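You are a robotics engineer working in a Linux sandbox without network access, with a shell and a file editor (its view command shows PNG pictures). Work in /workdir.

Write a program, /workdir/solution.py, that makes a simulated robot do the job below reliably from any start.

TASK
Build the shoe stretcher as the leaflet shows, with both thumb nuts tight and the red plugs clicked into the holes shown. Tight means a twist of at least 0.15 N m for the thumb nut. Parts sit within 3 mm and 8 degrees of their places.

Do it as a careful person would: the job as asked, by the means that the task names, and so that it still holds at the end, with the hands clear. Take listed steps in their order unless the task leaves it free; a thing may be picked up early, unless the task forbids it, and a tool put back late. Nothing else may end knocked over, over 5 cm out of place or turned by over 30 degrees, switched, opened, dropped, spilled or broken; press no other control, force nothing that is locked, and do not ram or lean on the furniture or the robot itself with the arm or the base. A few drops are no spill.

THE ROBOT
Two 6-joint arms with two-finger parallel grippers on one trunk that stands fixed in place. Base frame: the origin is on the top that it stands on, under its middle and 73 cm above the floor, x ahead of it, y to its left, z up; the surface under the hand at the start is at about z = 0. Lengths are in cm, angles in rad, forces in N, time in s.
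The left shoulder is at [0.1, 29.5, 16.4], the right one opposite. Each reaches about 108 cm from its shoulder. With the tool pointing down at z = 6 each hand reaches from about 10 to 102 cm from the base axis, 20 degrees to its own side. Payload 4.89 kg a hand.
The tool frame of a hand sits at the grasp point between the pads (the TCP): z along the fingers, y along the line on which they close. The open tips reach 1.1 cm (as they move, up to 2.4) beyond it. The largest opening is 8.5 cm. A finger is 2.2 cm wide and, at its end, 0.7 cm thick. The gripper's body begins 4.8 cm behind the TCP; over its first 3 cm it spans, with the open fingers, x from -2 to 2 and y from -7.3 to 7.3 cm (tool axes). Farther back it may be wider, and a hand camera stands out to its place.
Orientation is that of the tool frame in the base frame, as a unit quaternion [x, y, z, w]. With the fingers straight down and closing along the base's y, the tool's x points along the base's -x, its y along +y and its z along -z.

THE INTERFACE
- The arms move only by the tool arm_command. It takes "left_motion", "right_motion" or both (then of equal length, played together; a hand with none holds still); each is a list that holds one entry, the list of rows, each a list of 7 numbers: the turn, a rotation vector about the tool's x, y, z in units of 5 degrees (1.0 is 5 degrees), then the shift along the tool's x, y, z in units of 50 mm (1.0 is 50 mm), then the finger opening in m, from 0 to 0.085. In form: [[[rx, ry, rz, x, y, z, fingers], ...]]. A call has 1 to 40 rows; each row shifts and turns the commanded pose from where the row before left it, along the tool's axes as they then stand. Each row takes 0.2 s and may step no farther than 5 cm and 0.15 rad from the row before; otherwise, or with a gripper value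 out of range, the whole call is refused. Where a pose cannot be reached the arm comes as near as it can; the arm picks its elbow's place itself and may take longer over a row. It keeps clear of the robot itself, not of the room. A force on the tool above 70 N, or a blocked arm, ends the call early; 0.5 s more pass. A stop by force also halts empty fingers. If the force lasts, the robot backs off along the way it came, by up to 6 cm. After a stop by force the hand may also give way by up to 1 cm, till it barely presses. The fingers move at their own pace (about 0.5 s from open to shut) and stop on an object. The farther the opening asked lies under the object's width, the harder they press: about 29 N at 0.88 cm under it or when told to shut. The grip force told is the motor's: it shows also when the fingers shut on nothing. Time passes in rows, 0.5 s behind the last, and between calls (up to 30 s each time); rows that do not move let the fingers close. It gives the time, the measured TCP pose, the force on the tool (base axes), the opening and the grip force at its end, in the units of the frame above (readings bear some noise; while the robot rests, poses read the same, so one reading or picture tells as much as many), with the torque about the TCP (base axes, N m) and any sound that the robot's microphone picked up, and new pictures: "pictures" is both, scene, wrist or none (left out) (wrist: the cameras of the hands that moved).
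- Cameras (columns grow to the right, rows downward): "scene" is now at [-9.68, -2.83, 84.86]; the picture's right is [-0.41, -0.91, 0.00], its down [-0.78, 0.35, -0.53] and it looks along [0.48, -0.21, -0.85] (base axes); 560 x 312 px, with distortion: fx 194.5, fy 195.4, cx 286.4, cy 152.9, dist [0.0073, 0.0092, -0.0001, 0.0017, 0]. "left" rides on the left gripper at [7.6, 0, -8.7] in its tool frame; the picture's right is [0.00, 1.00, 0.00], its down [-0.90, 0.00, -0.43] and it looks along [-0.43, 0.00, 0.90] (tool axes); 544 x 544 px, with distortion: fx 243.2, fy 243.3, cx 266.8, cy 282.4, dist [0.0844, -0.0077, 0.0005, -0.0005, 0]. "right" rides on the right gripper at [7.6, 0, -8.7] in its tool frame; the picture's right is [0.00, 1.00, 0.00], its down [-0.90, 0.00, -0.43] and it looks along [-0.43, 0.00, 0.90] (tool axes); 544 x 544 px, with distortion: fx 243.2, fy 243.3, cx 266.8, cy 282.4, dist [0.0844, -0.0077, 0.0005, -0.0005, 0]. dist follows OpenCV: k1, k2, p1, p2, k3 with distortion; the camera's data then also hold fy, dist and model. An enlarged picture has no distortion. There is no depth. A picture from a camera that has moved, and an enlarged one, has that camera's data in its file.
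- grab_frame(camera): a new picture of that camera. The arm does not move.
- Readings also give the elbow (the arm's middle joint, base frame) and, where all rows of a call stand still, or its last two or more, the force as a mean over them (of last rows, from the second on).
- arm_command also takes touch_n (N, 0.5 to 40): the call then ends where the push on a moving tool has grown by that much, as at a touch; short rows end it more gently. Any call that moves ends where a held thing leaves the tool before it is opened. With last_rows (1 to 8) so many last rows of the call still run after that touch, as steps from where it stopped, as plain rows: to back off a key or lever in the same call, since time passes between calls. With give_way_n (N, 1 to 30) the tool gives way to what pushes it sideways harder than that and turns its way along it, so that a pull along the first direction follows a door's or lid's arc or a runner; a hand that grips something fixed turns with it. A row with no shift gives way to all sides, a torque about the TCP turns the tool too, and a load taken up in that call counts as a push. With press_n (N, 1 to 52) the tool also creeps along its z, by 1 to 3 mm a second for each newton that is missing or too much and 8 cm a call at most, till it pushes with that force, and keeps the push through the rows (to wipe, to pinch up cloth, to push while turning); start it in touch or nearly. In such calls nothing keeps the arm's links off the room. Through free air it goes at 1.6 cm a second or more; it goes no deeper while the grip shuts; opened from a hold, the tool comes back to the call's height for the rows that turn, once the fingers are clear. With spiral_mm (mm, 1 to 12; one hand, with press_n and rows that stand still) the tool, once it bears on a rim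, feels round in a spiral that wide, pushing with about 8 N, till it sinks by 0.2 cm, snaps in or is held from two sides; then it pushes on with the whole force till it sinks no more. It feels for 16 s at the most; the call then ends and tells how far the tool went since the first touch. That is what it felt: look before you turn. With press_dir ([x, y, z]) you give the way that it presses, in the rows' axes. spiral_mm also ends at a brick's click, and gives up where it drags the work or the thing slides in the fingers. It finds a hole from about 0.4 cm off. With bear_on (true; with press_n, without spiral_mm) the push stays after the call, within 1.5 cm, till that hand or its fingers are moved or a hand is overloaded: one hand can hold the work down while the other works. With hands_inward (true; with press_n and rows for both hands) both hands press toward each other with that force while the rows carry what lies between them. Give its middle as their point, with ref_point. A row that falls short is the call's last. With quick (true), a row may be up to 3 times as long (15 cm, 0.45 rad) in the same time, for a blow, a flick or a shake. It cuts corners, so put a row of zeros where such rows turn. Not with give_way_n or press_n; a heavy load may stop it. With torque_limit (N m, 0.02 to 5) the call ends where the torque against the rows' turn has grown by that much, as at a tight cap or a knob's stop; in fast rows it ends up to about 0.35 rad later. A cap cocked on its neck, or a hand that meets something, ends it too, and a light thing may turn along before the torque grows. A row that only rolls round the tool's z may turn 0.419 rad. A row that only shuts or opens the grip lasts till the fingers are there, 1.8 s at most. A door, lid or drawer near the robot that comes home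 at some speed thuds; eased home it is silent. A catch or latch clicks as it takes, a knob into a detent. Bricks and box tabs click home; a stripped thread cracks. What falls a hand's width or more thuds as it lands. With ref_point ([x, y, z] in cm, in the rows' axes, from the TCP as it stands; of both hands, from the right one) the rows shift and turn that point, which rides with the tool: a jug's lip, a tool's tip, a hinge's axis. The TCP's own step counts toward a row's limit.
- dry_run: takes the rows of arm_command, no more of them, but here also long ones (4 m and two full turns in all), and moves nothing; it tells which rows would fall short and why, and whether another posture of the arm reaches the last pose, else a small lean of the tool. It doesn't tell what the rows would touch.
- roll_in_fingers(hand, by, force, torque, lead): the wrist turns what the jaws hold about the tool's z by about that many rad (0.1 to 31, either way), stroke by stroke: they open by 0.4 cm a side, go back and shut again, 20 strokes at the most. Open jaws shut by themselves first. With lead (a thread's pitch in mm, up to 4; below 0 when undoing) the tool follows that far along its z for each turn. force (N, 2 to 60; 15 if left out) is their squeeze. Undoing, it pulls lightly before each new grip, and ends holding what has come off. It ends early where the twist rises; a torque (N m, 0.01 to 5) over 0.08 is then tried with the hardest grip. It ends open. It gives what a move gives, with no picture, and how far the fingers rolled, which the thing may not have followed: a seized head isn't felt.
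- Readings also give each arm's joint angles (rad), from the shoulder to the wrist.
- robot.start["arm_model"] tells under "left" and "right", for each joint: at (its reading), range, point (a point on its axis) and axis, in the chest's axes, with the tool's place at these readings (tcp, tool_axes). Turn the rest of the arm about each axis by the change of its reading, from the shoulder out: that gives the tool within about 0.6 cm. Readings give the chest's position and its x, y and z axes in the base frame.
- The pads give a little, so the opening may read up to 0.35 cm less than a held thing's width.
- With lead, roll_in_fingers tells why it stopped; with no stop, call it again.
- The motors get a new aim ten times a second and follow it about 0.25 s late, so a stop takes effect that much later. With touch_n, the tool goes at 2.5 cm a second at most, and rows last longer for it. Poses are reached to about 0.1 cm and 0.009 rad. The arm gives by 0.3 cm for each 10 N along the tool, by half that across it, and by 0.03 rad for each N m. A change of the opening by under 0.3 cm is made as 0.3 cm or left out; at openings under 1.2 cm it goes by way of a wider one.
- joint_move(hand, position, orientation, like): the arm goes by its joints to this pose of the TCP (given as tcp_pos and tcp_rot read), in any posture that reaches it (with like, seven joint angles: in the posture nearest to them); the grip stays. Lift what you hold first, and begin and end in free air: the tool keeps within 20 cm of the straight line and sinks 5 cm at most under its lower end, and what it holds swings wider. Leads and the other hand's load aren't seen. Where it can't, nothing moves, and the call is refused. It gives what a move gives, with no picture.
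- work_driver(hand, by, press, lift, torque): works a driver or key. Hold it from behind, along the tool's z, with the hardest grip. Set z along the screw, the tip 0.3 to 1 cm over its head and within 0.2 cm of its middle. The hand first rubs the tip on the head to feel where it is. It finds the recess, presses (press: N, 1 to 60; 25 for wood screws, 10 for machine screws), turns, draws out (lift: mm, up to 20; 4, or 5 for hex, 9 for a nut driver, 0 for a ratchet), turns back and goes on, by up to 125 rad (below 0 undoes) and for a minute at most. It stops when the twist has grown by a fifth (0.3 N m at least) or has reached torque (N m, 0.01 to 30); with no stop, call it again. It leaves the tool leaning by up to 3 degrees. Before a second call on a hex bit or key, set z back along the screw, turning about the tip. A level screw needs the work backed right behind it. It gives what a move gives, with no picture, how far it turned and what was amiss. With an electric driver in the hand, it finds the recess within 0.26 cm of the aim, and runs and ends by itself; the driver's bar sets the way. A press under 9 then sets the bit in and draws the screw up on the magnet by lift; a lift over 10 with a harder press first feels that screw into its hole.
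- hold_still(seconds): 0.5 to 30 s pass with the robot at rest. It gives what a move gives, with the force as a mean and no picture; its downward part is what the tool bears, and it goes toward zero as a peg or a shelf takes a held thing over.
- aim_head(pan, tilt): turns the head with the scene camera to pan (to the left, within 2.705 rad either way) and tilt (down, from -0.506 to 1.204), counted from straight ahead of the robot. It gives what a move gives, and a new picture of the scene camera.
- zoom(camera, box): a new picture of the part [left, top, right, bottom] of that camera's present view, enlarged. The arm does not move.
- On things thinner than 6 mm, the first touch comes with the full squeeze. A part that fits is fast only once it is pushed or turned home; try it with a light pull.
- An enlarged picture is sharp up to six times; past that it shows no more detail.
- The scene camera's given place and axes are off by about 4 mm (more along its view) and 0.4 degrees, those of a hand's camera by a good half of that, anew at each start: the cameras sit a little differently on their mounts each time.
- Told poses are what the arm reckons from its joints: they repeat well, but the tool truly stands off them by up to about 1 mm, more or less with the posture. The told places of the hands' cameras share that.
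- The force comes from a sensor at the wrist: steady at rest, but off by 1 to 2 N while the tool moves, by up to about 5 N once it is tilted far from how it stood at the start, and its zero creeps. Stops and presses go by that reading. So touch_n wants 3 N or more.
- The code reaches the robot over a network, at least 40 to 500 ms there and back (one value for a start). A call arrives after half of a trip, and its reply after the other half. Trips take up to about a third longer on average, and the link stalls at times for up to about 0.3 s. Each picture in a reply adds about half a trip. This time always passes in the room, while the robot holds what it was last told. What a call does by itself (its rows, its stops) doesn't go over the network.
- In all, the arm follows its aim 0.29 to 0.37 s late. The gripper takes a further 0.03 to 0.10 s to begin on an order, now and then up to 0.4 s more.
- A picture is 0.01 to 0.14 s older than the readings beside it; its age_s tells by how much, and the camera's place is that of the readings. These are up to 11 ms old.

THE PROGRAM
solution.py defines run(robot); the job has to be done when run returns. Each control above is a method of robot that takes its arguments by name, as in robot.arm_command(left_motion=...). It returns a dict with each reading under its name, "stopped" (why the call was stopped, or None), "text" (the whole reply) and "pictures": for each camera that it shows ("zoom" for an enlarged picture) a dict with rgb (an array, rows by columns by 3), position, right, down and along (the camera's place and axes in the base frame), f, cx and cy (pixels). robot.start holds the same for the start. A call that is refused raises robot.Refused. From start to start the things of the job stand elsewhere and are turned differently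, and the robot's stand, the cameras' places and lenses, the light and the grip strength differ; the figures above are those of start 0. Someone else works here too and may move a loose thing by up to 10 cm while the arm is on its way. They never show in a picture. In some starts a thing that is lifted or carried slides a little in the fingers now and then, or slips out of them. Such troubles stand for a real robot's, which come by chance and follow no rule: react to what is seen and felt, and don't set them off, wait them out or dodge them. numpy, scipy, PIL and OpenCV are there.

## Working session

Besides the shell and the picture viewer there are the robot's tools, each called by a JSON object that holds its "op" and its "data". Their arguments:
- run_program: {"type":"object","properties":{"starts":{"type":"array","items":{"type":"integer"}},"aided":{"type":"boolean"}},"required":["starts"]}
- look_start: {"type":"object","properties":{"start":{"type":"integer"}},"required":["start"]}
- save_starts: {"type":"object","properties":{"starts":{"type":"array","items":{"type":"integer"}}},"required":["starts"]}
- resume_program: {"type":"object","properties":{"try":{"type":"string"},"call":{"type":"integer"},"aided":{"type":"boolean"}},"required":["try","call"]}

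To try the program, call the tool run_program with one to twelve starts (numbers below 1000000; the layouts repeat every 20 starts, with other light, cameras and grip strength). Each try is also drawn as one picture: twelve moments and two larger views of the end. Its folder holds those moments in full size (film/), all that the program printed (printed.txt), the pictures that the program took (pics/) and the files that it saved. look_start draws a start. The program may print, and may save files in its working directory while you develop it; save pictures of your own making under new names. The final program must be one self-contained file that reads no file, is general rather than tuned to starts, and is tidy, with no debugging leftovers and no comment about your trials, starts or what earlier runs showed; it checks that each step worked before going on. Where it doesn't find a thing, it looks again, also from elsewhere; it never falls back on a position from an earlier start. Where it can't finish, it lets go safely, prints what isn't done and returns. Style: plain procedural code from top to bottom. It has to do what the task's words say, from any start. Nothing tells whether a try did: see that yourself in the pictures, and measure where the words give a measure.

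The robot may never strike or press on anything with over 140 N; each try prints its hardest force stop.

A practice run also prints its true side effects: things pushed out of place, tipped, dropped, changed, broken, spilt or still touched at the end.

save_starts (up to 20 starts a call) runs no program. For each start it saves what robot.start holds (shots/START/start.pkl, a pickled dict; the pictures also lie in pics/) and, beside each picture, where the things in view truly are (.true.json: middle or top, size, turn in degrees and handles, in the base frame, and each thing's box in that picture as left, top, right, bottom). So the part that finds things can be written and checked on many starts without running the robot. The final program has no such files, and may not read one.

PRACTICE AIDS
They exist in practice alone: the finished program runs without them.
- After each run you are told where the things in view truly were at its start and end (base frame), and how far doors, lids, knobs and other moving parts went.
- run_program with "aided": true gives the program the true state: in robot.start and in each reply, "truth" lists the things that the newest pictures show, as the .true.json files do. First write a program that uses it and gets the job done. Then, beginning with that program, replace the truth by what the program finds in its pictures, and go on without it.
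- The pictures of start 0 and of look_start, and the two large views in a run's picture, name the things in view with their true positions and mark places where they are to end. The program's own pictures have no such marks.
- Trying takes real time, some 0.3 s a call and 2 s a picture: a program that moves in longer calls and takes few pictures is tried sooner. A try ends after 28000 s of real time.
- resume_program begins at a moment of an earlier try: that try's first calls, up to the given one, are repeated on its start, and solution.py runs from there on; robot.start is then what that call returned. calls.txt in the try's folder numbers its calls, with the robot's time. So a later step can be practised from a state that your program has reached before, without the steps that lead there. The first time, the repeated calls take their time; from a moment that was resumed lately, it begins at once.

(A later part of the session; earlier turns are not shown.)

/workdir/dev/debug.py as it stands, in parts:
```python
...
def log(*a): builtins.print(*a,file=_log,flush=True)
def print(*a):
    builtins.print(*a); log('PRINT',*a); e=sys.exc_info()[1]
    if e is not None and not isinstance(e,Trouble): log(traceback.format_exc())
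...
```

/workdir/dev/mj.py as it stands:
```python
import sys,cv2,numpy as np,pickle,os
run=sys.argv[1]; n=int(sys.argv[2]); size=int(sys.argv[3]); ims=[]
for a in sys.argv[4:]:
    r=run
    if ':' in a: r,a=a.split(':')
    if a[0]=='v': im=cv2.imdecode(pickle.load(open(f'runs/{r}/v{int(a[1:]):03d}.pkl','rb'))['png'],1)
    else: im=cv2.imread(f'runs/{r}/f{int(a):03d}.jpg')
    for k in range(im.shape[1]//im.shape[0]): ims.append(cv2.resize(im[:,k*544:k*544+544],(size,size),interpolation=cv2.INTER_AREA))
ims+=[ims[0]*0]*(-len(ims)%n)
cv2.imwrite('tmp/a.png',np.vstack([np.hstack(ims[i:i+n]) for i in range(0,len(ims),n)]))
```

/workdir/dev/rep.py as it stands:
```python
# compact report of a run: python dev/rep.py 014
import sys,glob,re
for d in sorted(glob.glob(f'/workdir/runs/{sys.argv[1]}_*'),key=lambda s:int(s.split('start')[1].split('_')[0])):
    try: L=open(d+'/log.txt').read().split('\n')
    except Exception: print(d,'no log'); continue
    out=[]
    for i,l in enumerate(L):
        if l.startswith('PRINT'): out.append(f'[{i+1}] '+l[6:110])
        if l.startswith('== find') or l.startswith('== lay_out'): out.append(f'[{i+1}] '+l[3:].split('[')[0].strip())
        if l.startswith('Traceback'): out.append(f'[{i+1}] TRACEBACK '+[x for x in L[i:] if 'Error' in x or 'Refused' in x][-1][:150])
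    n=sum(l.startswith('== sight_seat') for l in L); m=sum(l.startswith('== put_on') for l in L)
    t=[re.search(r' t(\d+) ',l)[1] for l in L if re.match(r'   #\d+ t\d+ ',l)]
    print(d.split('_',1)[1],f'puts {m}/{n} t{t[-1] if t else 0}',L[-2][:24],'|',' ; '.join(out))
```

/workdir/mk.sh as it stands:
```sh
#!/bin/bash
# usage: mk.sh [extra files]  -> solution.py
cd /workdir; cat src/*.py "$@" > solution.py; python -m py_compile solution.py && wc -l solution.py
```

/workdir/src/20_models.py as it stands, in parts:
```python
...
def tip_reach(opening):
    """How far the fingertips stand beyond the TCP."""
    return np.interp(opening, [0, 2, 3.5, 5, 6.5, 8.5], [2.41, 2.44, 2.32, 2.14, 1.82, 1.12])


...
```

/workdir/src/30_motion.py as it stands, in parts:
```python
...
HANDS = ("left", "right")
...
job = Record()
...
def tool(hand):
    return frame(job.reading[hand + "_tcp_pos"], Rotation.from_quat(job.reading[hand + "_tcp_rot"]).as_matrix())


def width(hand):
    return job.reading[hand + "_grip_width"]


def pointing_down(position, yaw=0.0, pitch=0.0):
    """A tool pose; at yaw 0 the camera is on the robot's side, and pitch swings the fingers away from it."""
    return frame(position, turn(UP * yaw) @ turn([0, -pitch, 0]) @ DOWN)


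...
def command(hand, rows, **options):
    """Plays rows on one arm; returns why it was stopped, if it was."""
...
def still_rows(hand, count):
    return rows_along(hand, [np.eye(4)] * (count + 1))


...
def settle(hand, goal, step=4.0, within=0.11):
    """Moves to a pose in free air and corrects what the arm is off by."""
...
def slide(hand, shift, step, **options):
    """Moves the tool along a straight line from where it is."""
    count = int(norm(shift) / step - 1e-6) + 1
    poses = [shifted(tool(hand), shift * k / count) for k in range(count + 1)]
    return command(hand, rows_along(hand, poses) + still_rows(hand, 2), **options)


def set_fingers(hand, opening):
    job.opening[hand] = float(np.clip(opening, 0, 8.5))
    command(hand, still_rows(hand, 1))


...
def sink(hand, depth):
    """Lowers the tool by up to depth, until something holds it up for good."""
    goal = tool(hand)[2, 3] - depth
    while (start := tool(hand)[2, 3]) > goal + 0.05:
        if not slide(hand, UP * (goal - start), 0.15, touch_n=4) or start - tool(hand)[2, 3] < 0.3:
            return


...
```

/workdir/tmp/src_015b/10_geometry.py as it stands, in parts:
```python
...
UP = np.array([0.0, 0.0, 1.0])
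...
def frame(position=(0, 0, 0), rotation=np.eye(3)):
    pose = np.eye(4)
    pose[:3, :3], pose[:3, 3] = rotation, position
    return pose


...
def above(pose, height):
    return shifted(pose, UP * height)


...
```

```bash
cd /workdir && python dev/rep.py 016 | grep -E 'start30[34]|start310' | cut -c1-2500
```

```text
start303 puts 15/15 t2526 END [4222s] 1492 calls 5 | [129] FORCED DROP spindle ; [131] lay_spindle: the spindle is not in the fingers ; [135] find spindle ; [242] FORCED DROP right half ; [244] fit_half: the right half is not in the fingers ; [247] find right half ; [276] lay_out right half ; [372] find right half ; [396] lay_out right half ; [459] find right half ; [577] FORCED DROP nut 1 ; [579] fit_nut: the nut 1 is not in the fingers ; [583] find nut 1 ; [612] lay_out nut 1 ; [683] find nut 1 ; [708] lay_out nut 1 ; [750] find nut 1 ; [812] fit_nut: the nut 2 is not in the fingers ; [815] find nut 2 ; [889] FORCED DROP heel ; [891] fit_heel: the heel is not in the fingers ; [894] find heel ; [921] lay_out heel ; [968] fit_heel: the fingers met something at the heel ; [972] find heel ; [1000] lay_out heel ; [1047] fit_heel: the fingers met something at the heel ; [1051] find heel ; [1079] lay_out heel ; [1126] fit_heel: the fingers met something at the heel ; [1130] find heel ; [1156] lay_out heel ; [1203] fit_heel: the fingers met something at the heel ; [1206] GAVE UP fit_heel ; [1227] FORCED DROP plug 1 ; [1229] fit_plug: the plug 1 is not in the fingers ; [1232] find plug 1 ; [1273] lay_out plug 1 ; [1309] find plug 1 ; [1367] fit_plug: the plug 1 sits badly in the fingers ; [1379] find plug 1 ; [1407] lay_out plug 1 ; [1464] find plug 1 ; [1585] FORCED DROP plug 2 ; [1587] fit_plug: the plug 2 is not in the fingers ; [1590] find plug 2 ; [1664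] fit_plug: the plug 3 is not in the fingers ; [1667] find plug 3 ; [1725] The stretcher is built.
start304 puts 12/12 t2102 END [4429s] 1212 calls 4 | [229] FORCED MISS plate ; [264] FORCED DROP nut 1 ; [266] fit_nut: the nut 1 is not in the fingers ; [270] find nut 1 ; [297] lay_out nut 1 ; [347] fit_nut: the fingers met something at the nut 1 ; [351] find nut 1 ; [377] lay_out nut 1 ; [421] fit_nut: the right hand has no hold on the nut 1 ; [424] find nut 1 ; [450] lay_out nut 1 ; [502] fit_nut: the fingers met something at the nut 1 ; [506] find nut 1 ; [532] lay_out nut 1 ; [584] fit_nut: the nut 1 is not in the fingers ; [587] GAVE UP fit_nut nut 1 1 ; [643] FORCED DROP heel ; [645] fit_heel: the heel is not in the fingers ; [648] find heel ; [677] lay_out heel ; [724] find heel ; [746] lay_out heel ; [782] find heel ; [853] FORCED DROP plug 1 ; [855] fit_plug: the plug 1 is not in the fingers ; [859] find plug 1 ; [885] lay_out plug 1 ; [955] find plug 1 ; [1048] FORCED DROP plug 2 ; [1050] fit_plug: the plug 2 is not in the fingers ; [1053] find plug 2 ; [1080] lay_out plug 2 ; [1119] fit_plug: the fingers met something at the plug 2 ; [1123] find plug 2 ; [1149] lay_out plug 2 ; [1188] fit_plug: the fingers met something at the plug 2 ; [1192] find plug 2 ; [1218] lay_out plug 2 ; [1251] fit_plug: the right hand has no hold on the plug 2 ; [1254] find plug 2 ; [1280] lay_out plug 2 ; [1313] fit_plug: the right hand has no hold on the plug 2 ; [1315] GAVE UP fit_plug plug 2 -1 1 ; [1335] FORCED DROP plug 3 ; [1337] fit_plug: the plug 3 is not in the fingers ; [1340] find plug 3 ; [1366] lay_out plug 3 ; [1437] find plug 3 ; [1516] The stretcher is built.
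start310 puts 10/10 t1469 END [3150s] 832 calls 28 | [318] FORCED MISS plate ; [421] FORCED MISS nut 2 ; [442] find spindle ; [537] FORCED DROP heel ; [540] fit_heel: the heel is not in the fingers ; [543] find heel ; [580] lay_out heel ; [655] find heel ; [685] lay_out heel ; [741] find heel ; [850] FORCED MISS plug 1 ; [909] FORCED DROP plug 2 ; [912] fit_plug: the plug 2 is not in the fingers ; [915] find plug 2 ; [950] lay_out plug 2 ; [1001] fit_plug: the right hand has no hold on the plug 2 ; [1004] find plug 2 ; [1039] lay_out plug 2 ; [1092] fit_plug: the right hand has no hold on the plug 2 ; [1095] find plug 2 ; [1130] lay_out plug 2 ; [1181] fit_plug: the right hand has no hold on the plug 2 ; [1184] find plug 2 ; [1219] lay_out plug 2 ; [1270] fit_plug: the right hand has no hold on the plug 2 ; [1272] GAVE UP fit_plug plug 2 -1 1 ; [1311] FORCED MISS plug 3 ; [1337] The stretcher is built.
```

```bash
cd /workdir && (sed -n 283,350p runs/016_start304/log.txt; echo ......; sed -n 1066,1120p runs/016_start304/log.txt) | grep -v '^   #[0-9]* dry' | grep -v 'choose_hold fitting' | cut -c1-230
```

```text
== inspect right spindle [696s]
   #217 t389 R 12  [35.15 -2.75 16.14] y37.4 F[-0.56, -0.49, -0.33] T[0.12, -0.11, 0.02] w6.04 g0.1 
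  jdg065 v[65] spindle q 0.58 [29.19 -9.76  1.03] yaw -89.1 lean [-0.6 -0. ] | moved [0.05 0.03 0.03] [ 0.  -0.6  0.1] | true-fit [-0.12 -0.07  0.06] yaw -89.0 tilt 0
== take right nut 1 [704s]
== inspect right nut 1 [704s]
   #220 t393 R 7  [ 37.74 -12.73  16.94] y24.5 F[-0.8, -0.48, 0.03] T[-0.02, -0.11, 0.02] w6.04 g0.1 
  jdg066 v[66] nut q 0.80 [ 30.93 -15.83   5.4 ] yaw -179.3 lean [-0.  -0.1] FLIP | moved [-0.01 -0.    0.  ] [ 0.  -0.1 -0. ] | true-fit [-0.13 -0.07  0.  ] yaw 135.0 tilt 180
== take left nut 1 [709s]
== inspect left nut 1 [709s]
   #222 t397 R 15  [ 38.07 -52.01  28.06] y0.1 F[-0.64, -0.69, -0.07] T[0.04, -0.04, 0.0] w6.04 g0.0 
   #224 t403 L 23  [ 35.61 -21.94  17.15] y-54.3 F[-0.04, -0.24, -0.04] T[-0.07, -0.01, 0.04] w1.05 g0.1 
  jdg067 v[67] nut q 0.80 [ 30.95 -15.88   5.4 ] yaw -179.3 lean [-0.  -0.1] FLIP | moved [-0.01 -0.05  0.  ] [ 0.  -0.1 -0. ] | true-fit [-0.15 -0.02  0.  ] yaw 135.0 tilt 180
== lay_out nut 1 [719s]
   #226 t409 L 23  [37.77 52.01 27.94] y0.3 F[-0.42, 0.69, -0.14] T[-0.01, -0.08, 0.03] w1.05 g0.1 
   choose_hold usual_holds right nut 1 at [ 30.95 -15.88   5.4 ] yaw -179.3 lean [-0.  0.] FLIP 48 goals (3s) -> None
   choose_hold usual_holds left nut 1 at [ 30.95 -15.88   5.4 ] yaw -179.3 lean [-0.  0.] FLIP 48 goals (3s) -> None
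   choose_hold odd_holds right nut 1 at [ 30.95 -15.88   5.4 ] yaw -179.3 lean [-0.  0.] FLIP 48 goals (22s) -> None
   choose_hold odd_holds left nut 1 at [ 30.95 -15.88   5.4 ] yaw -179.3 lean [-0.  0.] FLIP 48 goals (20s) -> None
   choose_hold odd_holds right nut 1 at [ 30.95 -15.88   5.4 ] yaw -179.3 lean [-0.  0.] FLIP 48 goals (22s) -> None
   choose_hold odd_holds left nut 1 at [ 30.95 -15.88   5.4 ] yaw -179.3 lean [-0.  0.] FLIP 48 goals (24s) -> None
   choose_hold usual_holds right nut 1 at [ 30.95 -15.88   5.4 ] yaw -179.3 lean [-0.  0.] FLIP 48 goals (6s) -> None
   choose_hold usual_holds left nut 1 at [ 30.95 -15.88   5.4 ] yaw -179.3 lean [-0.  0.] FLIP 48 goals (5s) -> None
   choose_hold odd_holds right nut 1 at [ 30.95 -15.88   5.4 ] yaw -179.3 lean [-0.  0.] FLIP 48 goals (49s) -> None
   choose_hold odd_holds left nut 1 at [ 30.95 -15.88   5.4 ] yaw -179.3 lean [-0.  0.] FLIP 48 goals (42s) -> None
   choose_hold odd_holds right nut 1 at [ 30.95 -15.88   5.4 ] yaw -179.3 lean [-0.  0.] FLIP 48 goals (50s) -> None
   choose_hold odd_holds left nut 1 at [ 30.95 -15.88   5.4 ] yaw -179.3 lean [-0.  0.] FLIP 48 goals (56s) -> None
   choose_hold usual_holds right nut 1 at [ 30.95 -15.88   5.4 ] yaw -179.3 lean [-0.  0.] FLIP 48 goals (29s) -> tool [ 30.96 -17.15   5.97] yaw 90.7 lean [45.9  0.5] FLIP w 2.3 open 2.8 goal tool [36.56  9.14  3.43] yaw -134.3 l
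== take right nut 1 [1073s]
== inspect right nut 1 [1073s]
   #230 t444 R 15  [ 37.68 -12.83  16.89] y24.5 F[-0.14, -0.12, -0.46] T[0.12, -0.06, 0.03] w6.04 g0.0 
  jdg068 v[68] nut q 0.78 [ 30.94 -15.83   5.4 ] yaw -179.3 lean [-0. -0.] FLIP | moved [0.01 0.05 0.  ] [ 0. -0. -0.] | true-fit [-0.14 -0.07  0.  ] yaw 135.0 tilt 180
   choose_hold usual_holds right nut 1 at [ 30.94 -15.83   5.4 ] yaw -179.3 lean [0. 0.] FLIP 48 goals (12s) -> tool [ 30.95 -17.1    6.09] yaw 90.7 lean [45.9  0.5] FLIP w 2.3 open 2.8 goal tool [36.47  9.05  3.43] yaw -134.3 lea
   #234 t452 R 20  [ 31.02 -17.08  12.39] y-89.0 F[-0.88, -1.24, -0.16] T[0.16, -0.19, 0.0] w2.85 g0.1 
   #235 t455 R 10 {'touch_n': 8} [ 30.86 -17.03   8.57] y-89.6 F[-0.54, -0.98, 0.39] T[0.04, -0.14, 0.06] w2.85 g0.0 
  jdg069 v[68, 69] nut q 0.76 [ 30.93 -15.83   5.38] yaw 90.4 lean [0.  0.3] FLIP | moved [ 0.   -0.01  0.02] [0.3 0.  0.3] | true-fit [-0.13 -0.07  0.02] yaw 135.0 tilt 180
  jdg070 v[69] nut q 0.79 [ 30.92 -15.84   5.41] yaw 90.4 lean [0.1 0.3] FLIP | moved [-0.   -0.01 -0.03] [ 0.1  0.1 -0. ] | true-fit [-0.12 -0.06 -0.01] yaw 135.0 tilt 180
   #237 t457 R 3  [ 30.92 -17.16   8.56] y-89.6 F[-0.98, -1.35, -0.46] T[0.21, -0.18, 0.02] w2.85 g0.0 
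   #238 t459 R 7 {'touch_n': 6} [ 30.96 -17.19   6.37] y-89.4 F[-1.79, -1.01, 6.95] T[0.24, -0.26, -0.05] w2.85 g0.0 stopped in row 7 (right hand): TOUCH
PRINT fit_nut: the fingers met something at the nut 1
== clear_hands [1101s]
   #239 t461 R 6  [ 30.96 -17.2   12.32] y-89.6 F[-1.39, -1.57, -0.07] T[0.2, -0.25, -0.07] w2.85 g0.1 
== fit_nut (quick) nut 1
......
   #780 t1547 R 11  [35.01 -2.48 16.72] y38.1 F[-0.2, -1.01, -0.77] T[0.21, -0.02, 0.0] w0.47 g0.1 
  jdg189 v[195] spindle q 0.55 [29.26 -9.47  0.97] yaw -88.1 lean [0.3 0. ] | moved [ 0.03  0.1  -0.03] [0.  0.3 0.2] | true-fit [-0.11 -0.01  0.06] yaw -88.0 tilt 0
== take right plug 2 [3694s]
== inspect right plug 2 [3694s]
   #783 t1550 R 8  [ 36.48 -16.6   16.97] y19.8 F[0.23, -1.46, -0.58] T[0.07, 0.06, 0.02] w0.47 g0.0 
  jdg190 v[196] plug q 0.78 [ 29.7  -19.21   4.88] yaw -29.3 lean [21.1 37.6] FLIP | moved [ 0.02 -0.02 -0.02] [-0.  -0.1 -0. ] | true-fit [-0.08 -0.06 -0.04] yaw -87.0 tilt 140
== take left plug 2 [3697s]
== inspect left plug 2 [3697s]
   #785 t1554 R 14  [ 38.11 -52.03  28.01] y0.3 F[-0.4, -1.55, -0.47] T[0.15, -0.03, 0.0] w0.47 g0.0 
   #787 t1560 L 24  [ 34.   -25.51  17.28] y-56.7 F[0.38, -0.68, -0.05] T[0.02, 0.05, 0.02] w6.04 g0.0 
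   #788 t1562 L 3  [ 33.66 -25.46  17.  ] y-57.2 F[0.31, -0.06, 0.08] T[0.01, 0.09, 0.03] w6.04 g0.1 
  jdg191 v[197] plug q 0.79 [ 29.69 -19.29   4.88] yaw -30.4 lean [21.8 37.3] FLIP | moved [ 0.02  0.07 -0.02] [ 0.7 -0.1  0.8] | true-fit [-0.07  0.02 -0.04] yaw -87.0 tilt 140
== lay_out plug 2 [3708s]
   #790 t1568 L 24  [37.94 52.09 27.76] y0.0 F[0.0, -0.01, -0.24] T[0.04, 0.02, 0.02] w6.04 g0.0 
   choose_hold usual_holds right plug 2 at [ 29.69 -19.29   4.88] yaw -30.4 lean [21.8 37.3] FLIP 48 goals (2s) -> None
   choose_hold usual_holds left plug 2 at [ 29.69 -19.29   4.88] yaw -30.4 lean [21.8 37.3] FLIP 48 goals (2s) -> None
   choose_hold odd_holds right plug 2 at [ 29.69 -19.29   4.88] yaw -30.4 lean [21.8 37.3] FLIP 48 goals (11s) -> tool [ 28.89 -18.8    6.65] yaw 150.0 lean [-11.5 -19.8] FLIP w 1.7 open 3.5 goal tool [28.34 19.59  2.92] yaw -119.
== take right plug 2 [3744s]
== inspect right plug 2 [3744s]
   #825 t1592 R 14  [ 36.75 -16.62  17.1 ] y19.8 F[0.0, -0.84, -0.4] T[0.21, -0.04, 0.01] w0.47 g0.0 
  jdg192 v[198] plug q 0.77 [ 29.68 -19.2    4.88] yaw -28.9 lean [20.9 37.9] FLIP | moved [-0.04 -0.07  0.03] [-1.  -0.1 -1. ] | true-fit [-0.06 -0.07 -0.04] yaw -87.0 tilt 140
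   choose_hold odd_holds right plug 2 at [ 29.68 -19.2    4.88] yaw -28.9 lean [20.9 37.9] FLIP 10 goals (10s) -> tool [ 28.92 -18.74   6.65] yaw 150.0 lean [-11.5 -19.8] FLIP w 1.7 open 3.5 goal tool [36.97 19.77  2.87] yaw -77.2
   #831 t1601 R 12  [ 29.03 -18.71  12.27] y-30.2 F[0.06, -0.29, 1.22] T[0.05, 0.11, -0.04] w3.47 g0.0 
   #832 t1604 R 9 {'touch_n': 8} [ 28.89 -18.72   9.05] y-30.2 F[0.71, -0.72, 1.23] T[0.11, 0.17, -0.04] w3.47 g0.1 
  jdg193 v[198, 199] plug q 0.76 [ 29.68 -19.21   4.86] yaw -30.2 lean [21.5 38.7] FLIP | moved [0.02 0.01 0.02] [ 0.1 -1.   0.9] | true-fit [-0.06 -0.06 -0.02] yaw -87.0 tilt 140
  jdg194 v[199] plug q 0.74 [ 29.65 -19.2    4.88] yaw -29.9 lean [21.4 38.9] FLIP | moved [-0.03  0.01  0.  ] [-0.2 -0.1 -0.2] | true-fit [-0.03 -0.07 -0.03] yaw -87.0 tilt 140
   #834 t1606 R 3  [ 28.91 -18.73   9.06] y-30.2 F[0.09, -0.49, 0.98] T[0.06, 0.11, -0.03] w3.47 g0.1 
   #835 t1608 R 7 {'touch_n': 6} [ 28.99 -18.73   7.68] y-30.4 F[2.1, -1.4, 0.9] T[0.05, -0.03, -0.07] w3.47 g0.1 stopped in row 5 (right hand): TOUCH
PRINT fit_plug: the fingers met something at the plug 2
== clear_hands [3771s]
```

```bash
cd /workdir && (sed -n 935,1002p runs/016_start310/log.txt; echo ......; sed -n 905,969p runs/016_start303/log.txt) | grep -v '^   #[0-9]* dry' | grep -v 'choose_hold fitting' | cut -c1-230
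```

```text
  jdg147 v[153] spindle q 0.60 [26.75  0.14  0.98] yaw -84.7 lean [-0.  0.] | moved [ 0.   -0.03 -0.02] [-0.  -0.  -0.1] | true-fit [-0.04 -0.13  0.07] yaw -85.0 tilt 0
== take right plug 2 [2481s]
== inspect right plug 2 [2481s]
   #614 t1086 R 8  [40.93 -3.32 14.3 ] y33.4 F[-0.16, -0.91, -0.26] T[0.07, -0.06, 0.0] w0.47 g0.0 
      > stops so far: 1, the hardest at 70 N
  jdg148 v[154] plug q 0.95 [34.56 -7.3   2.34] yaw 179.5 lean [-0. -0.] FLIP | moved [-0.01  0.03 -0.  ] [ 0. -0. -0.] | true-fit [ 0.04 -0.1  -0.04] yaw 35.0 tilt 180
== take left plug 2 [2484s]
== inspect left plug 2 [2484s]
   #616 t1091 R 17  [ 37.79 -51.99  27.97] y-0.2 F[-0.24, -0.52, 0.13] T[0.01, 0.01, -0.01] w0.47 g0.0 
      > stops so far: 1, the hardest at 70 N
   #618 t1096 L 21  [ 39.74 -12.79  14.4 ] y-46.4 F[0.56, -0.75, -0.3] T[0.02, 0.08, -0.01] w6.4 g0.2 
      > stops so far: 1, the hardest at 70 N
  jdg149 v[155] plug q 0.96 [34.59 -7.41  2.34] yaw 179.5 lean [-0. -0.] FLIP | moved [-0.04 -0.1  -0.  ] [ 0. -0. -0.] | true-fit [ 0.01  0.01 -0.04] yaw 35.0 tilt 180
== lay_out plug 2 [2492s]
   #620 t1101 L 21  [37.92 52.02 27.88] y-0.1 F[0.97, -0.43, -0.32] T[0.15, 0.12, 0.0] w6.4 g0.1 
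      > stops so far: 1, the hardest at 70 N
   choose_hold usual_holds right plug 2 at [34.59 -7.41  2.34] yaw 179.5 lean [-0. -0.] FLIP 48 goals (1s) -> None
   choose_hold usual_holds left plug 2 at [34.59 -7.41  2.34] yaw 179.5 lean [-0. -0.] FLIP 48 goals (1s) -> None
   choose_hold odd_holds right plug 2 at [34.59 -7.41  2.34] yaw 179.5 lean [-0. -0.] FLIP 48 goals (11s) -> None
   choose_hold odd_holds left plug 2 at [34.59 -7.41  2.34] yaw 179.5 lean [-0. -0.] FLIP 48 goals (12s) -> None
   choose_hold odd_holds right plug 2 at [34.59 -7.41  2.34] yaw 179.5 lean [-0. -0.] FLIP 48 goals (32s) -> tool [35.92 -7.43  3.54] yaw -180.0 lean [-0.  45.8] FLIP w 1.7 open 3.5 goal tool [36.44 15.89  3.16] yaw -135.0 lean [ 
== take right plug 2 [2562s]
== inspect right plug 2 [2562s]
   #637 t1137 R 17  [41.1  -3.23 14.65] y32.9 F[-0.31, -0.2, 0.2] T[0.14, -0.03, 0.0] w0.47 g0.1 
      > stops so far: 1, the hardest at 70 N
  jdg150 v[156] plug q 0.95 [34.55 -7.31  2.34] yaw 179.5 lean [0. 0.] FLIP | moved [ 0.04  0.09 -0.  ] [-0.  0. -0.] | true-fit [ 0.05 -0.09 -0.04] yaw 35.0 tilt 180
   choose_hold odd_holds right plug 2 at [34.55 -7.31  2.34] yaw 179.5 lean [0. 0.] FLIP 1 goals (26s) -> None
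PRINT fit_plug: the right hand has no hold on the plug 2
== clear_hands [2592s]
......
  search v[169, 170, 171] heel (15s): 0.55 [15.07  5.07  4.14] yaw -167.0 lean [ 0.3 -0.2] FLIP ; 0.24 [12.74  4.47  3.12] yaw 28.1 lean [-19.4  85.3] ; 0.24 [15.2   5.12  4.15] yaw 29.0 lean [-1.1  3.2] FLIP  | true-fit [ 0.03 -0
  best166 v[169, 170, 171] heel q 0.55 [15.07  5.07  4.14] yaw -167.0 lean [ 0.3 -0.2] FLIP | moved [0. 0. 0.] [-0. -0.  0.] | true-fit [ 0.03 -0.12  0.01] yaw -167.0 tilt 180
== inspect left spindle [2384s]
   #810 t1373 L 12  [32.16 -5.06 16.68] y-46.4 F[0.17, 0.07, -0.32] T[-0.08, -0.06, -0.01] w3.03 g0.0 
  jdg167 v[172] spindle q 0.58 [27.23 -1.98  1.  ] yaw -81.8 lean [ 0.  -0.2] | moved [ 0.03 -0.01  0.  ] [0.2 0.  0.1] | true-fit [ 0.13 -0.08  0.04] yaw -82.0 tilt 0
== take left heel [2398s]
== inspect left heel [2398s]
   #813 t1377 L 12  [22.64  6.84 14.41] y13.2 F[-0.38, 0.11, -0.48] T[0.03, -0.03, 0.01] w3.03 g0.0 
  jdg168 v[173] heel q 0.74 [15.07  5.06  4.13] yaw -167.2 lean [ 0.1 -0.1] FLIP | moved [ 0.02 -0.01  0.  ] [-0.  -0.1  0.2] | true-fit [ 0.03 -0.11  0.02] yaw -167.0 tilt 180
== take right heel [2402s]
== inspect right heel [2402s]
   #815 t1382 L 17  [37.86 51.99 28.16] y0.1 F[-0.17, 0.41, -0.5] T[-0.01, -0.08, 0.02] w3.03 g0.1 
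   #817 t1388 R 22  [18.59 11.77 13.97] y62.8 F[0.06, 0.09, 0.03] T[0.14, 0.01, 0.03] w3.99 g0.0 
  jdg169 v[174] heel q 0.66 [15.02  4.96  4.14] yaw -167.2 lean [-0.1  0. ] FLIP | moved [ 0.08 -0.09 -0.  ] [0.1 0.1 0.1] | true-fit [ 0.09 -0.    0.01] yaw -167.0 tilt 180
== lay_out heel [2410s]
   #819 t1394 R 22  [ 38.11 -52.01  27.79] y-0.1 F[-0.13, -0.59, -0.32] T[0.02, -0.03, 0.02] w3.99 g0.1 
   choose_hold usual_holds left heel at [15.02  4.96  4.14] yaw -167.2 lean [-0.  0.] FLIP 48 goals (0s) -> None
   choose_hold usual_holds right heel at [15.02  4.96  4.14] yaw -167.2 lean [-0.  0.] FLIP 48 goals (0s) -> None
   choose_hold odd_holds left heel at [15.02  4.96  4.14] yaw -167.2 lean [-0.  0.] FLIP 48 goals (5s) -> None
   choose_hold odd_holds right heel at [15.02  4.96  4.14] yaw -167.2 lean [-0.  0.] FLIP 48 goals (5s) -> None
   choose_hold odd_holds left heel at [15.02  4.96  4.14] yaw -167.2 lean [-0.  0.] FLIP 48 goals (6s) -> None
   choose_hold odd_holds right heel at [15.02  4.96  4.14] yaw -167.2 lean [-0.  0.] FLIP 48 goals (6s) -> None
   choose_hold usual_holds left heel at [15.02  4.96  4.14] yaw -167.2 lean [-0.  0.] FLIP 48 goals (16s) -> tool [15.94  5.17  2.46] yaw -167.2 lean [-10.2  44.8] FLIP w 5.2 open 7.0 goal tool [36.98  7.2   4.34] yaw 147.8 lean [
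== take left heel [2468s]
== inspect left heel [2468s]
   #847 t1432 L 19  [19.54 -1.24 14.26] y-55.5 F[-0.29, -0.53, -0.39] T[-0.07, -0.07, 0.02] w3.03 g0.2 
  jdg170 v[175] heel q 0.71 [15.09  5.06  4.13] yaw -167.1 lean [ 0.  -0.1] FLIP | moved [-0.09  0.08  0.  ] [ 0.  -0.1 -0.1] | true-fit [ 0.01 -0.1   0.02] yaw -167.0 tilt 180
   choose_hold usual_holds left heel at [15.09  5.06  4.13] yaw -167.1 lean [-0.  0.] FLIP 10 goals (1s) -> tool [16.02  5.27  2.46] yaw -167.1 lean [-10.3  44.8] FLIP w 5.2 open 7.0 goal tool [37.22 11.37  4.34] yaw 102.8 lean [-
   #851 t1437 L 15  [16.05  5.31 12.39] y13.1 F[-1.2, 0.62, 0.03] T[-0.07, -0.11, 0.14] w7.05 g0.0 
   #852 t1441 L 15 {'touch_n': 8} [15.9   5.27  5.92] y12.7 F[-1.03, 0.01, -0.28] T[-0.04, -0.09, 0.09] w7.05 g0.1 
  jdg171 v[175, 176] heel q 0.63 [15.06  5.07  4.17] yaw -167.2 lean [0.7 0.1] FLIP | moved [ 0.03  0.02 -0.04] [-0.7 -0.   0.1] | true-fit [ 0.05 -0.14 -0.02] yaw -167.0 tilt 180
  jdg172 v[176] heel q 0.77 [15.03  5.09  4.11] yaw -167.3 lean [ 0.3 -0. ] FLIP | moved [0.02 0.02 0.06] [ 0.3 -0.   0.1] | true-fit [ 0.07 -0.14  0.04] yaw -167.0 tilt 180
   #854 t1443 L 3  [16.    5.27  6.02] y13.3 F[-1.25, 0.41, -0.17] T[-0.11, -0.05, 0.14] w7.05 g0.1 
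   #855 t1445 L 10 {'touch_n': 6} [16.    5.25  3.21] y13.3 F[-2.2, 0.4, -0.5] T[-0.1, -0.1, 0.13] w7.05 g0.1 stopped in row 9 (left hand): TOUCH
PRINT fit_heel: the fingers met something at the heel
== clear_hands [2487s]
```

```bash
cd /workdir && cat > tmp/slips.py <<'E'
import glob,re
for d in sorted(glob.glob('runs/01[2-6]_*')):
    try: L=open(d+'/log.txt').read().split('\n')
    except: continue
    step=''
    for i,l in enumerate(L):
        if l.startswith('== '): step=l.split('[')[0]
        if 'not in the fingers' in l and not any('FORCED DROP' in x for x in L[i-5:i]):
            prev=[x for x in L[i-3:i] if x.startswith('   #')]
            nxt=next((x for x in L[i:i+60] if x.startswith('  best')),'')
            print(d[5:],step,'|',l[6:60],'|',re.sub(r'F\[.*T\[[^\]]*\]','',prev[-1])[3:110].replace('(right hand): the held thing left the tool','').replace('(left hand): the held thing left the tool','') if prev else '','|',re.sub(r'.* q ','',nxt.split('| moved')[0]))
E
python tmp/slips.py | cut -c1-250; ls runs | cut -c1-3 | sort | uniq -c | tail -6
```

```text
013_start68 == inspect right heel  | fit_heel: the heel is not in the fingers | #409 t1084 R 6  [41.01 -1.9  11.81] y-18.8  w4.03 g0.0 stopped in row 4 (right hand): the held thing left t | 
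014_start221 == inspect left heel  | fit_heel: the heel is not in the fingers | #309 t492 L 7  [41.69  4.68 12.25] y103.6  w4.03 g0.1 stopped in row 6 (left hand): the held thing left the | 
014_start224 == inspect right nut 2  | fit_nut: the nut 2 is not in the fingers | #211 t351 R 7  [35.12 -5.06 12.29] y30.4  w1.11 g0.2 stopped in row 7 (right hand): the held thing left the | 
014_start230 == sight_seat left spindle  | fit_half: the left half is not in the fingers | #109 t179 L 23  [28.28 26.36 12.21] y-85.2  w2.73 g0.1 stopped in row 6 (left hand): the held thing left th | 
014_start230 == find left half  | fit_half: the left half is not in the fingers | #129 t208 L 7  [28.41 31.61 12.26] y-89.4  w2.73 g0.0 stopped in row 6 (left hand): the held thing left the | 
014_start230 == sight_seat left spindle  | fit_nut: the nut 1 is not in the fingers | #301 t497 L 8  [28.36 -1.17 12.2 ] y-52.4  w1.07 g0.1 stopped in row 6 (left hand): the held thing left the | 
014_start231 == sight_seat right left half  | fit_plug: the plug 3 is not in the fingers | #366 t509 R 8  [ 38.18 -15.59  12.34] y31.1  w0.48 g0.0 stopped in row 7 (right hand): the held thing left  | 
014_start237 == inspect right spindle  | lay_spindle: the spindle is not in the fingers | #85 t126 R 18  [27.27  0.66 12.34] y94.3  w0.0 g33.5 stopped in row 9 (right hand): the held thing left the | 
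015_start221 == sight_seat left spindle  | fit_heel: the heel is not in the fingers | #335 t868 L 29  [27.69  4.52 12.28] y-50.7  w4.03 g0.1 stopped in row 22 (left hand): the held thing left t | 0.40 [33.68  5.52  3.34] yaw -78.9 lean [ 82.9 -14.5] 
015_start224 == inspect left nut 1  | fit_nut: the nut 1 is not in the fingers | #192 t315 L 7  [36.19 26.42 12.26] y-1.1  w1.08 g0.0 stopped in row 6 (left hand): the held thing left the  | 0.57 [34.95 22.91  0.53] yaw -0.3 lean [1.2 5.4] 
015_start224 == inspect left nut 1  | fit_nut: the nut 1 is not in the fingers | #402 t580 L 6  [33.01 15.39  5.45] y-29.1  w1.05 g0.1 stopped in row 6 (left hand): the held thing left the | 0.54 [32.94 15.41  0.9 ] yaw 1.7 lean [0.3 5.3] 
015_start224 == sight_seat right left half  | fit_plug: the plug 1 is not in the fingers | #579 t1165 R 20  [36.84 -9.97 12.2 ] y88.9  w0.41 g0.1 stopped in row 18 (right hand): the held thing left  | 0.86 [ 38.69 -10.44   1.66] yaw 1.1 lean [-4.5  5
015_start229 == sight_seat left spindle  | fit_nut: the nut 1 is not in the fingers | #218 t360 L 19  [35.54 -2.17 12.3 ] y-39.8  w1.08 g0.0 stopped in row 13 (left hand): the held thing left t | 0.56 [36.92  2.43  0.95] yaw 0.8 lean [1.2 3. ] 
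015_start229 == inspect left spindle  | fit_heel: the heel is not in the fingers | #367 t889 R 31  [ 37.8  -49.46  27.72] y3.8  w4.04 g0.0 stopped in row 28 (right hand): the held thing left | 0.38 [ 50.32 -28.96   2.96] yaw 53.6 lean [ 0.3 82.8] FLI
015_start230 == inspect right spindle  | fit_heel: the heel is not in the fingers | #481 t1176 L 27  [35.27 44.05 25.66] y-12.9  w4.0 g0.1 stopped in row 21 (left hand): the held thing left t | 0.30 [27.58 42.37  2.75] yaw 178.6 lean [-12.7 -76.7] 
015_start237 == inspect right spindle  | fit_heel: the heel is not in the fingers | #824 t1400 L 20  [36.88 48.57 26.59] y-10.9  w4.03 g0.0 stopped in row 16 (left hand): the held thing left  | 0.41 [52.81 30.19  2.85] yaw 18.7 lean [ 0.7 77.4] FLIP 
016_start300 == inspect left plate  | fit_plate: the plate is not in the fingers | #412 t668 L 1  [36.65  8.56  3.72] y39.3  w1.56 g0.1  | 0.69 [36.22  9.13  1.03] yaw 127.6 lean [0.2 3.3] 
016_start300 == inspect left plate  | fit_plate: the plate is not in the fingers | #446 t726 L 1  [36.26  9.04  3.71] y-142.2  w1.56 g0.2  | 0.68 [35.84  9.6   1.04] yaw 124.5 lean [0.5 3.6] 
016_start300 == inspect left plate  | fit_plate: the plate is not in the fingers | #480 t786 L 1  [35.93  9.53  3.72] y34.7  w1.56 g0.0  | 
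016_start301 == inspect left left half  | fit_half: the left half is not in the fingers | #113 t190 L 7  [27.76 33.91 12.34] y-85.4  w2.76 g0.0 stopped in row 7 (left hand): the held thing left the | 0.85 [26.18 37.7   2.33] yaw -93.2 lean [ -4.9 -88
016_start301 == inspect left nut 2  | fit_nut: the nut 2 is not in the fingers | #523 t748 L 7  [42.93 32.73  9.8 ] y0.5  w1.12 g0.1 stopped in row 4 (left hand): the held thing left the t | 0.65 [42.97 32.93  0.76] yaw -70.7 lean [ 7.4 -3.2] 
016_start303 == inspect left nut 2  | fit_nut: the nut 2 is not in the fingers | #721 t1212 L 7  [32.34 13.05 12.3 ] y-30.3  w1.05 g0.0 stopped in row 6 (left hand): the held thing left th | 0.56 [32.07 13.3   0.86] yaw -57.4 lean [10.   8.5] 
016_start303 == sight_seat right left half  | fit_plug: the plug 3 is not in the fingers | #1435 t2441 R 10  [ 38.24 -13.41  12.29] y37.3  w0.48 g0.1 stopped in row 10 (right hand): the held thing l | 0.88 [ 38.11 -13.37   2.13] yaw 5.6 lean [-4.5 -6
016_start304 == inspect right nut 1  | fit_nut: the nut 1 is not in the fingers | #355 t758 R 6  [ 30.94 -17.17   7.85] y-88.3  w1.05 g0.1 stopped in row 6 (right hand): the held thing left | 
016_start307 == inspect left left half  | fit_half: the left half is not in the fingers | #113 t186 L 7  [29.73 21.82 11.56] y-86.5  w2.72 g0.0 stopped in row 5 (left hand): the held thing left the | 0.54 [28.84 26.02  1.01] yaw -88.7 lean [-0.4 -3.2
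016_start307 == inspect right heel  | fit_heel: the heel is not in the fingers | #348 t580 R 7  [41.48 -5.75 12.34] y151.0  w4.05 g0.1 stopped in row 7 (right hand): the held thing left th | 0.71 [34.05 -1.74  5.21] yaw -28.0 lean [-0.8 -0.7] FLIP 
016_start307 == set_down left  | fit_heel: the heel is not in the fingers | #691 t1525 L 20  [31.4  15.19 12.37] y-78.6  w3.84 g0.0 stopped in row 8 (left hand): the held thing left t | 0.61 [32.61 21.79  3.96] yaw -167.4 lean [-81.1 -18.2] FLIP 
016_start307 == inspect left heel  | fit_heel: the heel is not in the fingers | #736 t1648 L 6  [33.31 19.71 12.25] y-75.6  w4.05 g0.0 stopped in row 6 (left hand): the held thing left th | 0.62 [31.84 24.66  1.11] yaw -169.8 lean [ 0.9 -1.6] 
016_start307 == inspect right plug 2  | fit_plug: the plug 2 is not in the fingers | #1263 t2540 R 1  [ 39.83 -37.69   5.82] y-57.9  w0.44 g0.1  | 0.83 [ 40.85 -39.42   3.04] yaw -0.4 lean [ 2.4 -2.8] 
016_start307 == set_down right  | fit_plug: the plug 3 is not in the fingers | #1848 t3584 R 10  [ 31.93 -18.38  12.29] y-18.4  w0.44 g0.1 stopped in row 5 (right hand): the held thing l | 0.78 [ 36.92 -19.52   1.99] yaw -16.1 lean [79.4 29.4] FLIP 
016_start307 == inspect right plug 3  | fit_plug: the plug 3 is not in the fingers | #1892 t3656 R 7  [ 36.46 -18.09   9.76] y110.9  w0.53 g0.1 stopped in row 4 (right hand): the held thing le | 0.87 [ 35.32 -15.5    1.7 ] yaw -66.2 lean [46.7 14.2] 
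016_start307 == set_down right  | fit_plug: the plug 3 is not in the fingers | #2222 t4227 R 40 {'touch_n': 4} [ 32.7  -17.9    6.62] y21.3  w0.44 g0.1 stopped in row 38 (right hand): th | 0.86 [ 32.37 -18.06   1.97] yaw -130.8 lean [ 28.9 -81.4] FLI
016_start308 == inspect right right half  | fit_half: the right half is not in the fingers | #302 t515 R 7  [ 22.45 -20.2    8.5 ] y-87.7  w2.49 g0.1 stopped in row 3 (right hand): the held thing left | 0.52 [ 22.14 -15.76   1.12] yaw -86.6 lean [ 0.
016_start309 == inspect left plate  | fit_plate: the plate is not in the fingers | #264 t522 L 1  [41.1   8.64  3.05] y-75.3  w5.04 g4.7  | 0.65 [40.92  8.88  1.6 ] yaw 50.5 lean [-16.1   3.9] 
      6 011
      3 012
      4 013
     12 014
      8 015
     12 016
```

```bash
cd /workdir && python dev/mj.py 016_start304 3 420 69 193 016_start310:150 016_start303:172
```

```text
(no output)
```

View /workdir/tmp/a.png

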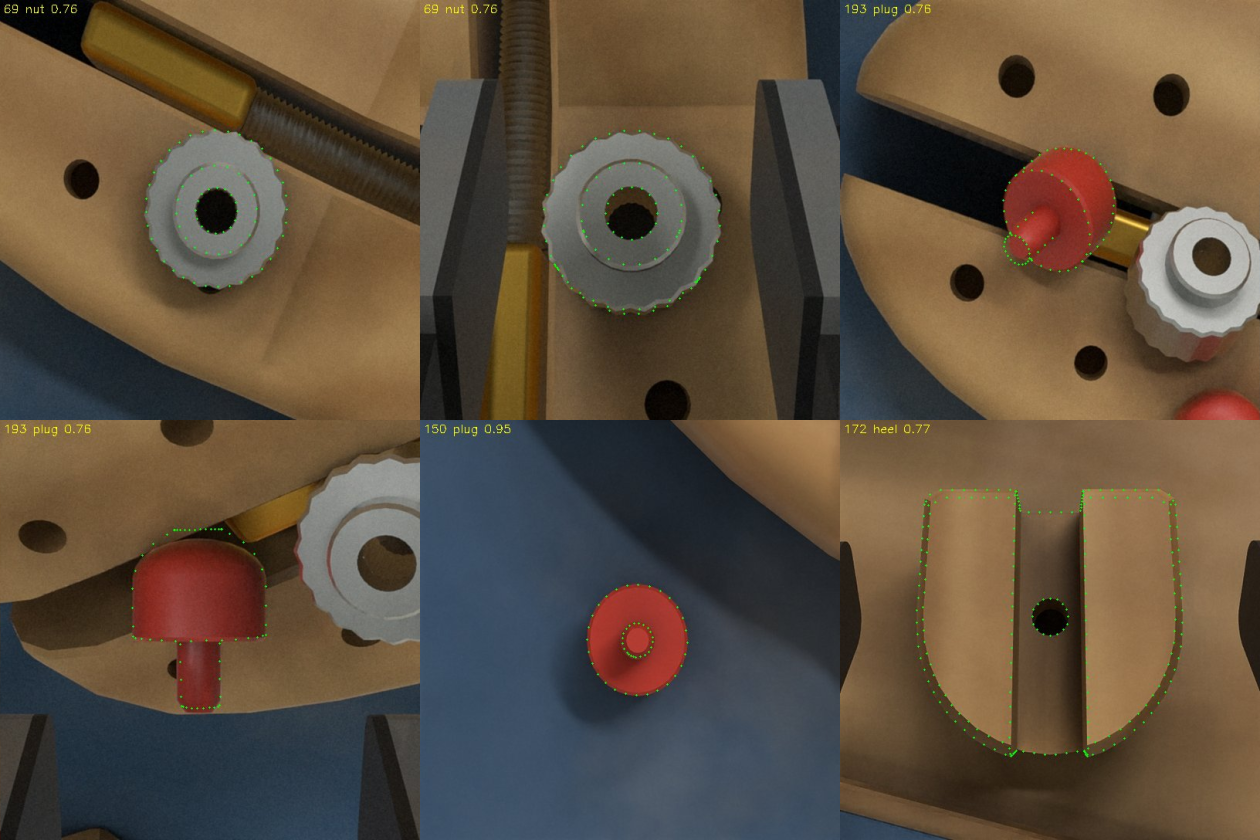

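```bash
cd /workdir && grep -n '#4[01][0-9] ' runs/016_start300/log.txt | cut -c1-200 | head -14; grep -n 'plate q' runs/016_start300/log.txt | cut -c1-220 | sed -n 8,16p; sed -n 405,413p runs/016_start300/calls.txt | cut -c1-200; ls dev tmp | head -120 | tr '\n' ' '
```

```text
466:   #400 t646 L 13  [35.33  7.59 12.35] y38.6 F[-0.61, 0.82, 0.41] T[-0.11, -0.11, 0.0] w5.96 g0.1 
471:   #403 t654 L 13  [43.14  4.83 13.41] y-30.2 F[-0.5, 0.21, 0.1] T[-0.1, -0.09, -0.01] w5.96 g0.1 
474:   #407 t658 L 13  [36.68  8.59 12.28] y39.3 F[-0.31, 0.0, 0.12] T[0.05, -0.07, -0.01] w4.56 g0.0 
475:   #408 t663 L 18 {'touch_n': 8} [36.71  8.58  4.43] y39.3 F[0.22, -0.15, 0.04] T[-0.01, 0.01, 0.01] w4.56 g0.1 
478:   #410 t665 L 3  [36.62  8.6   4.35] y39.3 F[-0.31, 0.22, -0.14] T[-0.07, -0.02, 0.01] w4.56 g0.0 
479:   #411 t666 L 4 {'touch_n': 6} [36.6   8.62  3.45] y39.3 F[-0.46, 0.6, -0.21] T[-0.08, -0.08, 0.0] w4.56 g0.1 
480:   #412 t668 L 1  [36.65  8.56  3.72] y39.3 F[-0.9, -0.7, 5.36] T[0.04, -0.05, -0.01] w1.56 g0.1 
483:   #413 t670 L 8  [36.52  8.57 12.09] y39.3 F[-0.76, 0.02, -0.25] T[-0.05, -0.14, -0.01] w1.56 g0.1 
486:   #415 t673 L 10  [43.95 14.58 22.01] y0.3 F[-0.96, -0.13, -0.53] T[0.04, -0.13, -0.02] w1.56 g0.0 
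488:   #419 t677 L 8  [44.01  2.49 21.98] y-0.0 F[-0.82, -0.36, -0.49] T[-0.03, -0.08, 0.01] w1.56 g0.0 
285:  jdg062 v[63] plate q 0.85 [ 35.63 -12.25   3.26] yaw 115.2 lean [-10.4  42.3] | moved [-0.02  0.02 -0.01] [-0.3 -0.5  0.1] | true-fit [ 0.07 -0.07  0.03] yaw -65.0 tilt 44
291:  jdg063 v[64] plate q 0.83 [ 35.7  -12.29   3.25] yaw 115.1 lean [-10.1  42.3] | moved [-0.06 -0.03  0.04] [-0.1 -0.3  0.2] | true-fit [-0.   -0.04  0.04] yaw -65.0 tilt 44
352:  jdg064 v[65] plate q 0.85 [ 35.64 -12.25   3.25] yaw 114.6 lean [-9.6 42.6] | moved [ 0.06  0.02 -0.04] [ 0.1 -0.5 -0.2] | true-fit [ 0.06 -0.08  0.04] yaw -65.0 tilt 44
356:  jdg065 v[65, 66] plate q 0.82 [ 35.65 -12.24   3.44] yaw 113.1 lean [-8.1 44.2] | moved [0.04 0.12 0.14] [ 0.7 -1.9 -0.2] | true-fit [ 0.05 -0.08 -0.15] yaw -65.0 tilt 44
357:  jdg066 v[66] plate q 0.84 [ 35.67 -12.23   3.37] yaw 113.5 lean [-8.5 43.8] | moved [-0.02 -0.07 -0.04] [-0.2  0.4  0.1] | true-fit [ 0.03 -0.09 -0.07] yaw -65.0 tilt 44
370:  best069 v[67, 69] plate q 0.67 [ 35.78 -12.49   3.18] yaw 122.9 lean [-13.6  36. ] | moved [-0. -0.  0.] [ 0. -0. -0.] | true-fit [ 0.13 -0.04 -0.19] yaw -58.0 tilt 38
375:  best070 v[71, 72, 73] plate q 0.23 [ 35.71 -12.62   2.9 ] yaw 130.4 lean [-19.   17.5] | moved [ 0. -0.  0.] [ 0. -0.  0.] | true-fit [0.25 0.07 0.07] yaw -58.0 tilt 38
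377:  best071 v[71, 72, 73] plate q 0.78 [ 35.84 -12.46   3.11] yaw 122.4 lean [-13.1  35.8] | moved [-0.  0.  0.] [-0.  0.  0.] | true-fit [ 0.08 -0.07 -0.13] yaw -58.0 tilt 38
384:  jdg073 v[75] plate q 0.87 [ 35.84 -12.45   3.02] yaw 122.3 lean [-12.8  35.7] | moved [ 0.   -0.01  0.  ] [-0.3 -0.2  0. ] | true-fit [ 0.07 -0.08 -0.04] yaw -58.0 tilt 38
405 654.5 s dry_run
406 654.7 s dry_run
407 658.4 s arm_command
408 662.8 s arm_command
409 663.0 s zoom
410 664.7 s arm_command
411 666.4 s arm_command
412 668.0 s arm_command
413 670.4 s arm_command
dev: base.py debug.py drop.py ed.py explore1.py explore2.py explore3.py lib1.py mj.py models_p.py mont.py motion0.py off.py quick.py rep.py tri.py vis0.py  tmp: a.png b.png c1.py e1.py e2.py e3.py f1.py f2.py f3.py fit1.pkl g1.py h1.py l1.py m0.png m1.png m1.py o0 o0.txt o1 o1.txt p1.py s1.py s2.py s3.py s4.py scenes0.png scenes1.png slips.py src_013 src_014 src_015b t1.py t2.py t3.py t4.py t5.py v1.py x.py y.py 
```

```bash
cd /workdir && cat > dev/x_plate.py <<'E'

def run(robot):
    job.robot, job.reading, job.clicked = robot, robot.start, False
    job.opening, job.load = dict.fromkeys(HANDS, 4.6), dict.fromkeys(HANDS)
    job.arm_base={'left':np.array([6,42.]),'right':np.array([6,-42.])}
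    np.set_printoptions(precision=2,suppress=True)
    H='left'
    def st(tag): r=job.reading; print('  ',tag,tool(H)[:3,3],'F',r[H+'_force'],'w',width(H),'g',r[H+'_grasp_force'],(r['stopped'] or '')[:50])
    def plate():
        o=robot.grab_frame(camera=H); t=[t for t in o['truth'] if 'plate' in t['name']][0]
        print('  plate',t['centre'],t['yaw'],t['tilt']); return np.array(t['centre']),np.radians(t['yaw'])
    def trial(name,opening,press_n,pitch=0.0,lengthwise=False,back=0.0):
        print(name)
        job.opening[H]=opening
        slide(H,UP*(7-tool(H)[2,3]),1.0)
        c,yaw=plate()
        yaw=min([yaw+(0 if lengthwise else np.pi/2)+k*np.pi for k in (-2,-1,0,1,2)],key=lambda a:abs(a-0.3))
        g=pointing_down([c[0],c[1],1.0],yaw,pitch)@frame([0,0,-tip_reach(opening)])
        g=above(g,1.1*abs(np.sin(pitch)))
        settle(H,above(g,1.0))
        sink(H,1.5); st('sunk')
        if back: slide(H,UP*back,0.1); st('back')
        w=(6.68 if lengthwise else 2.8)
        job.opening[H]=w-1.2
        if press_n: command(H,still_rows(H,6),press_n=press_n,press_dir=[float(v) for v in -tool(H)[2,:3]])
        else: command(H,still_rows(H,1))
        st('shut')
        slide(H,UP*1.5,0.4); st('lifted'); plate()
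        sink(H,1.7); st('down'); set_fingers(H,opening)
    trial('touch, plain',3.6,0)
    trial('touch, press 10',3.6,10)
    trial('touch, plain wide',4.6,0)
    trial('touch, press 20',3.6,20)
    trial('pitched',3.6,0,0.4)
    trial('lengthwise',7.5,0,0,True)
    trial('touch, back',3.6,0,back=0.1)
E
./mk.sh dev/x_plate.py
```

```text
1776 solution.py
```

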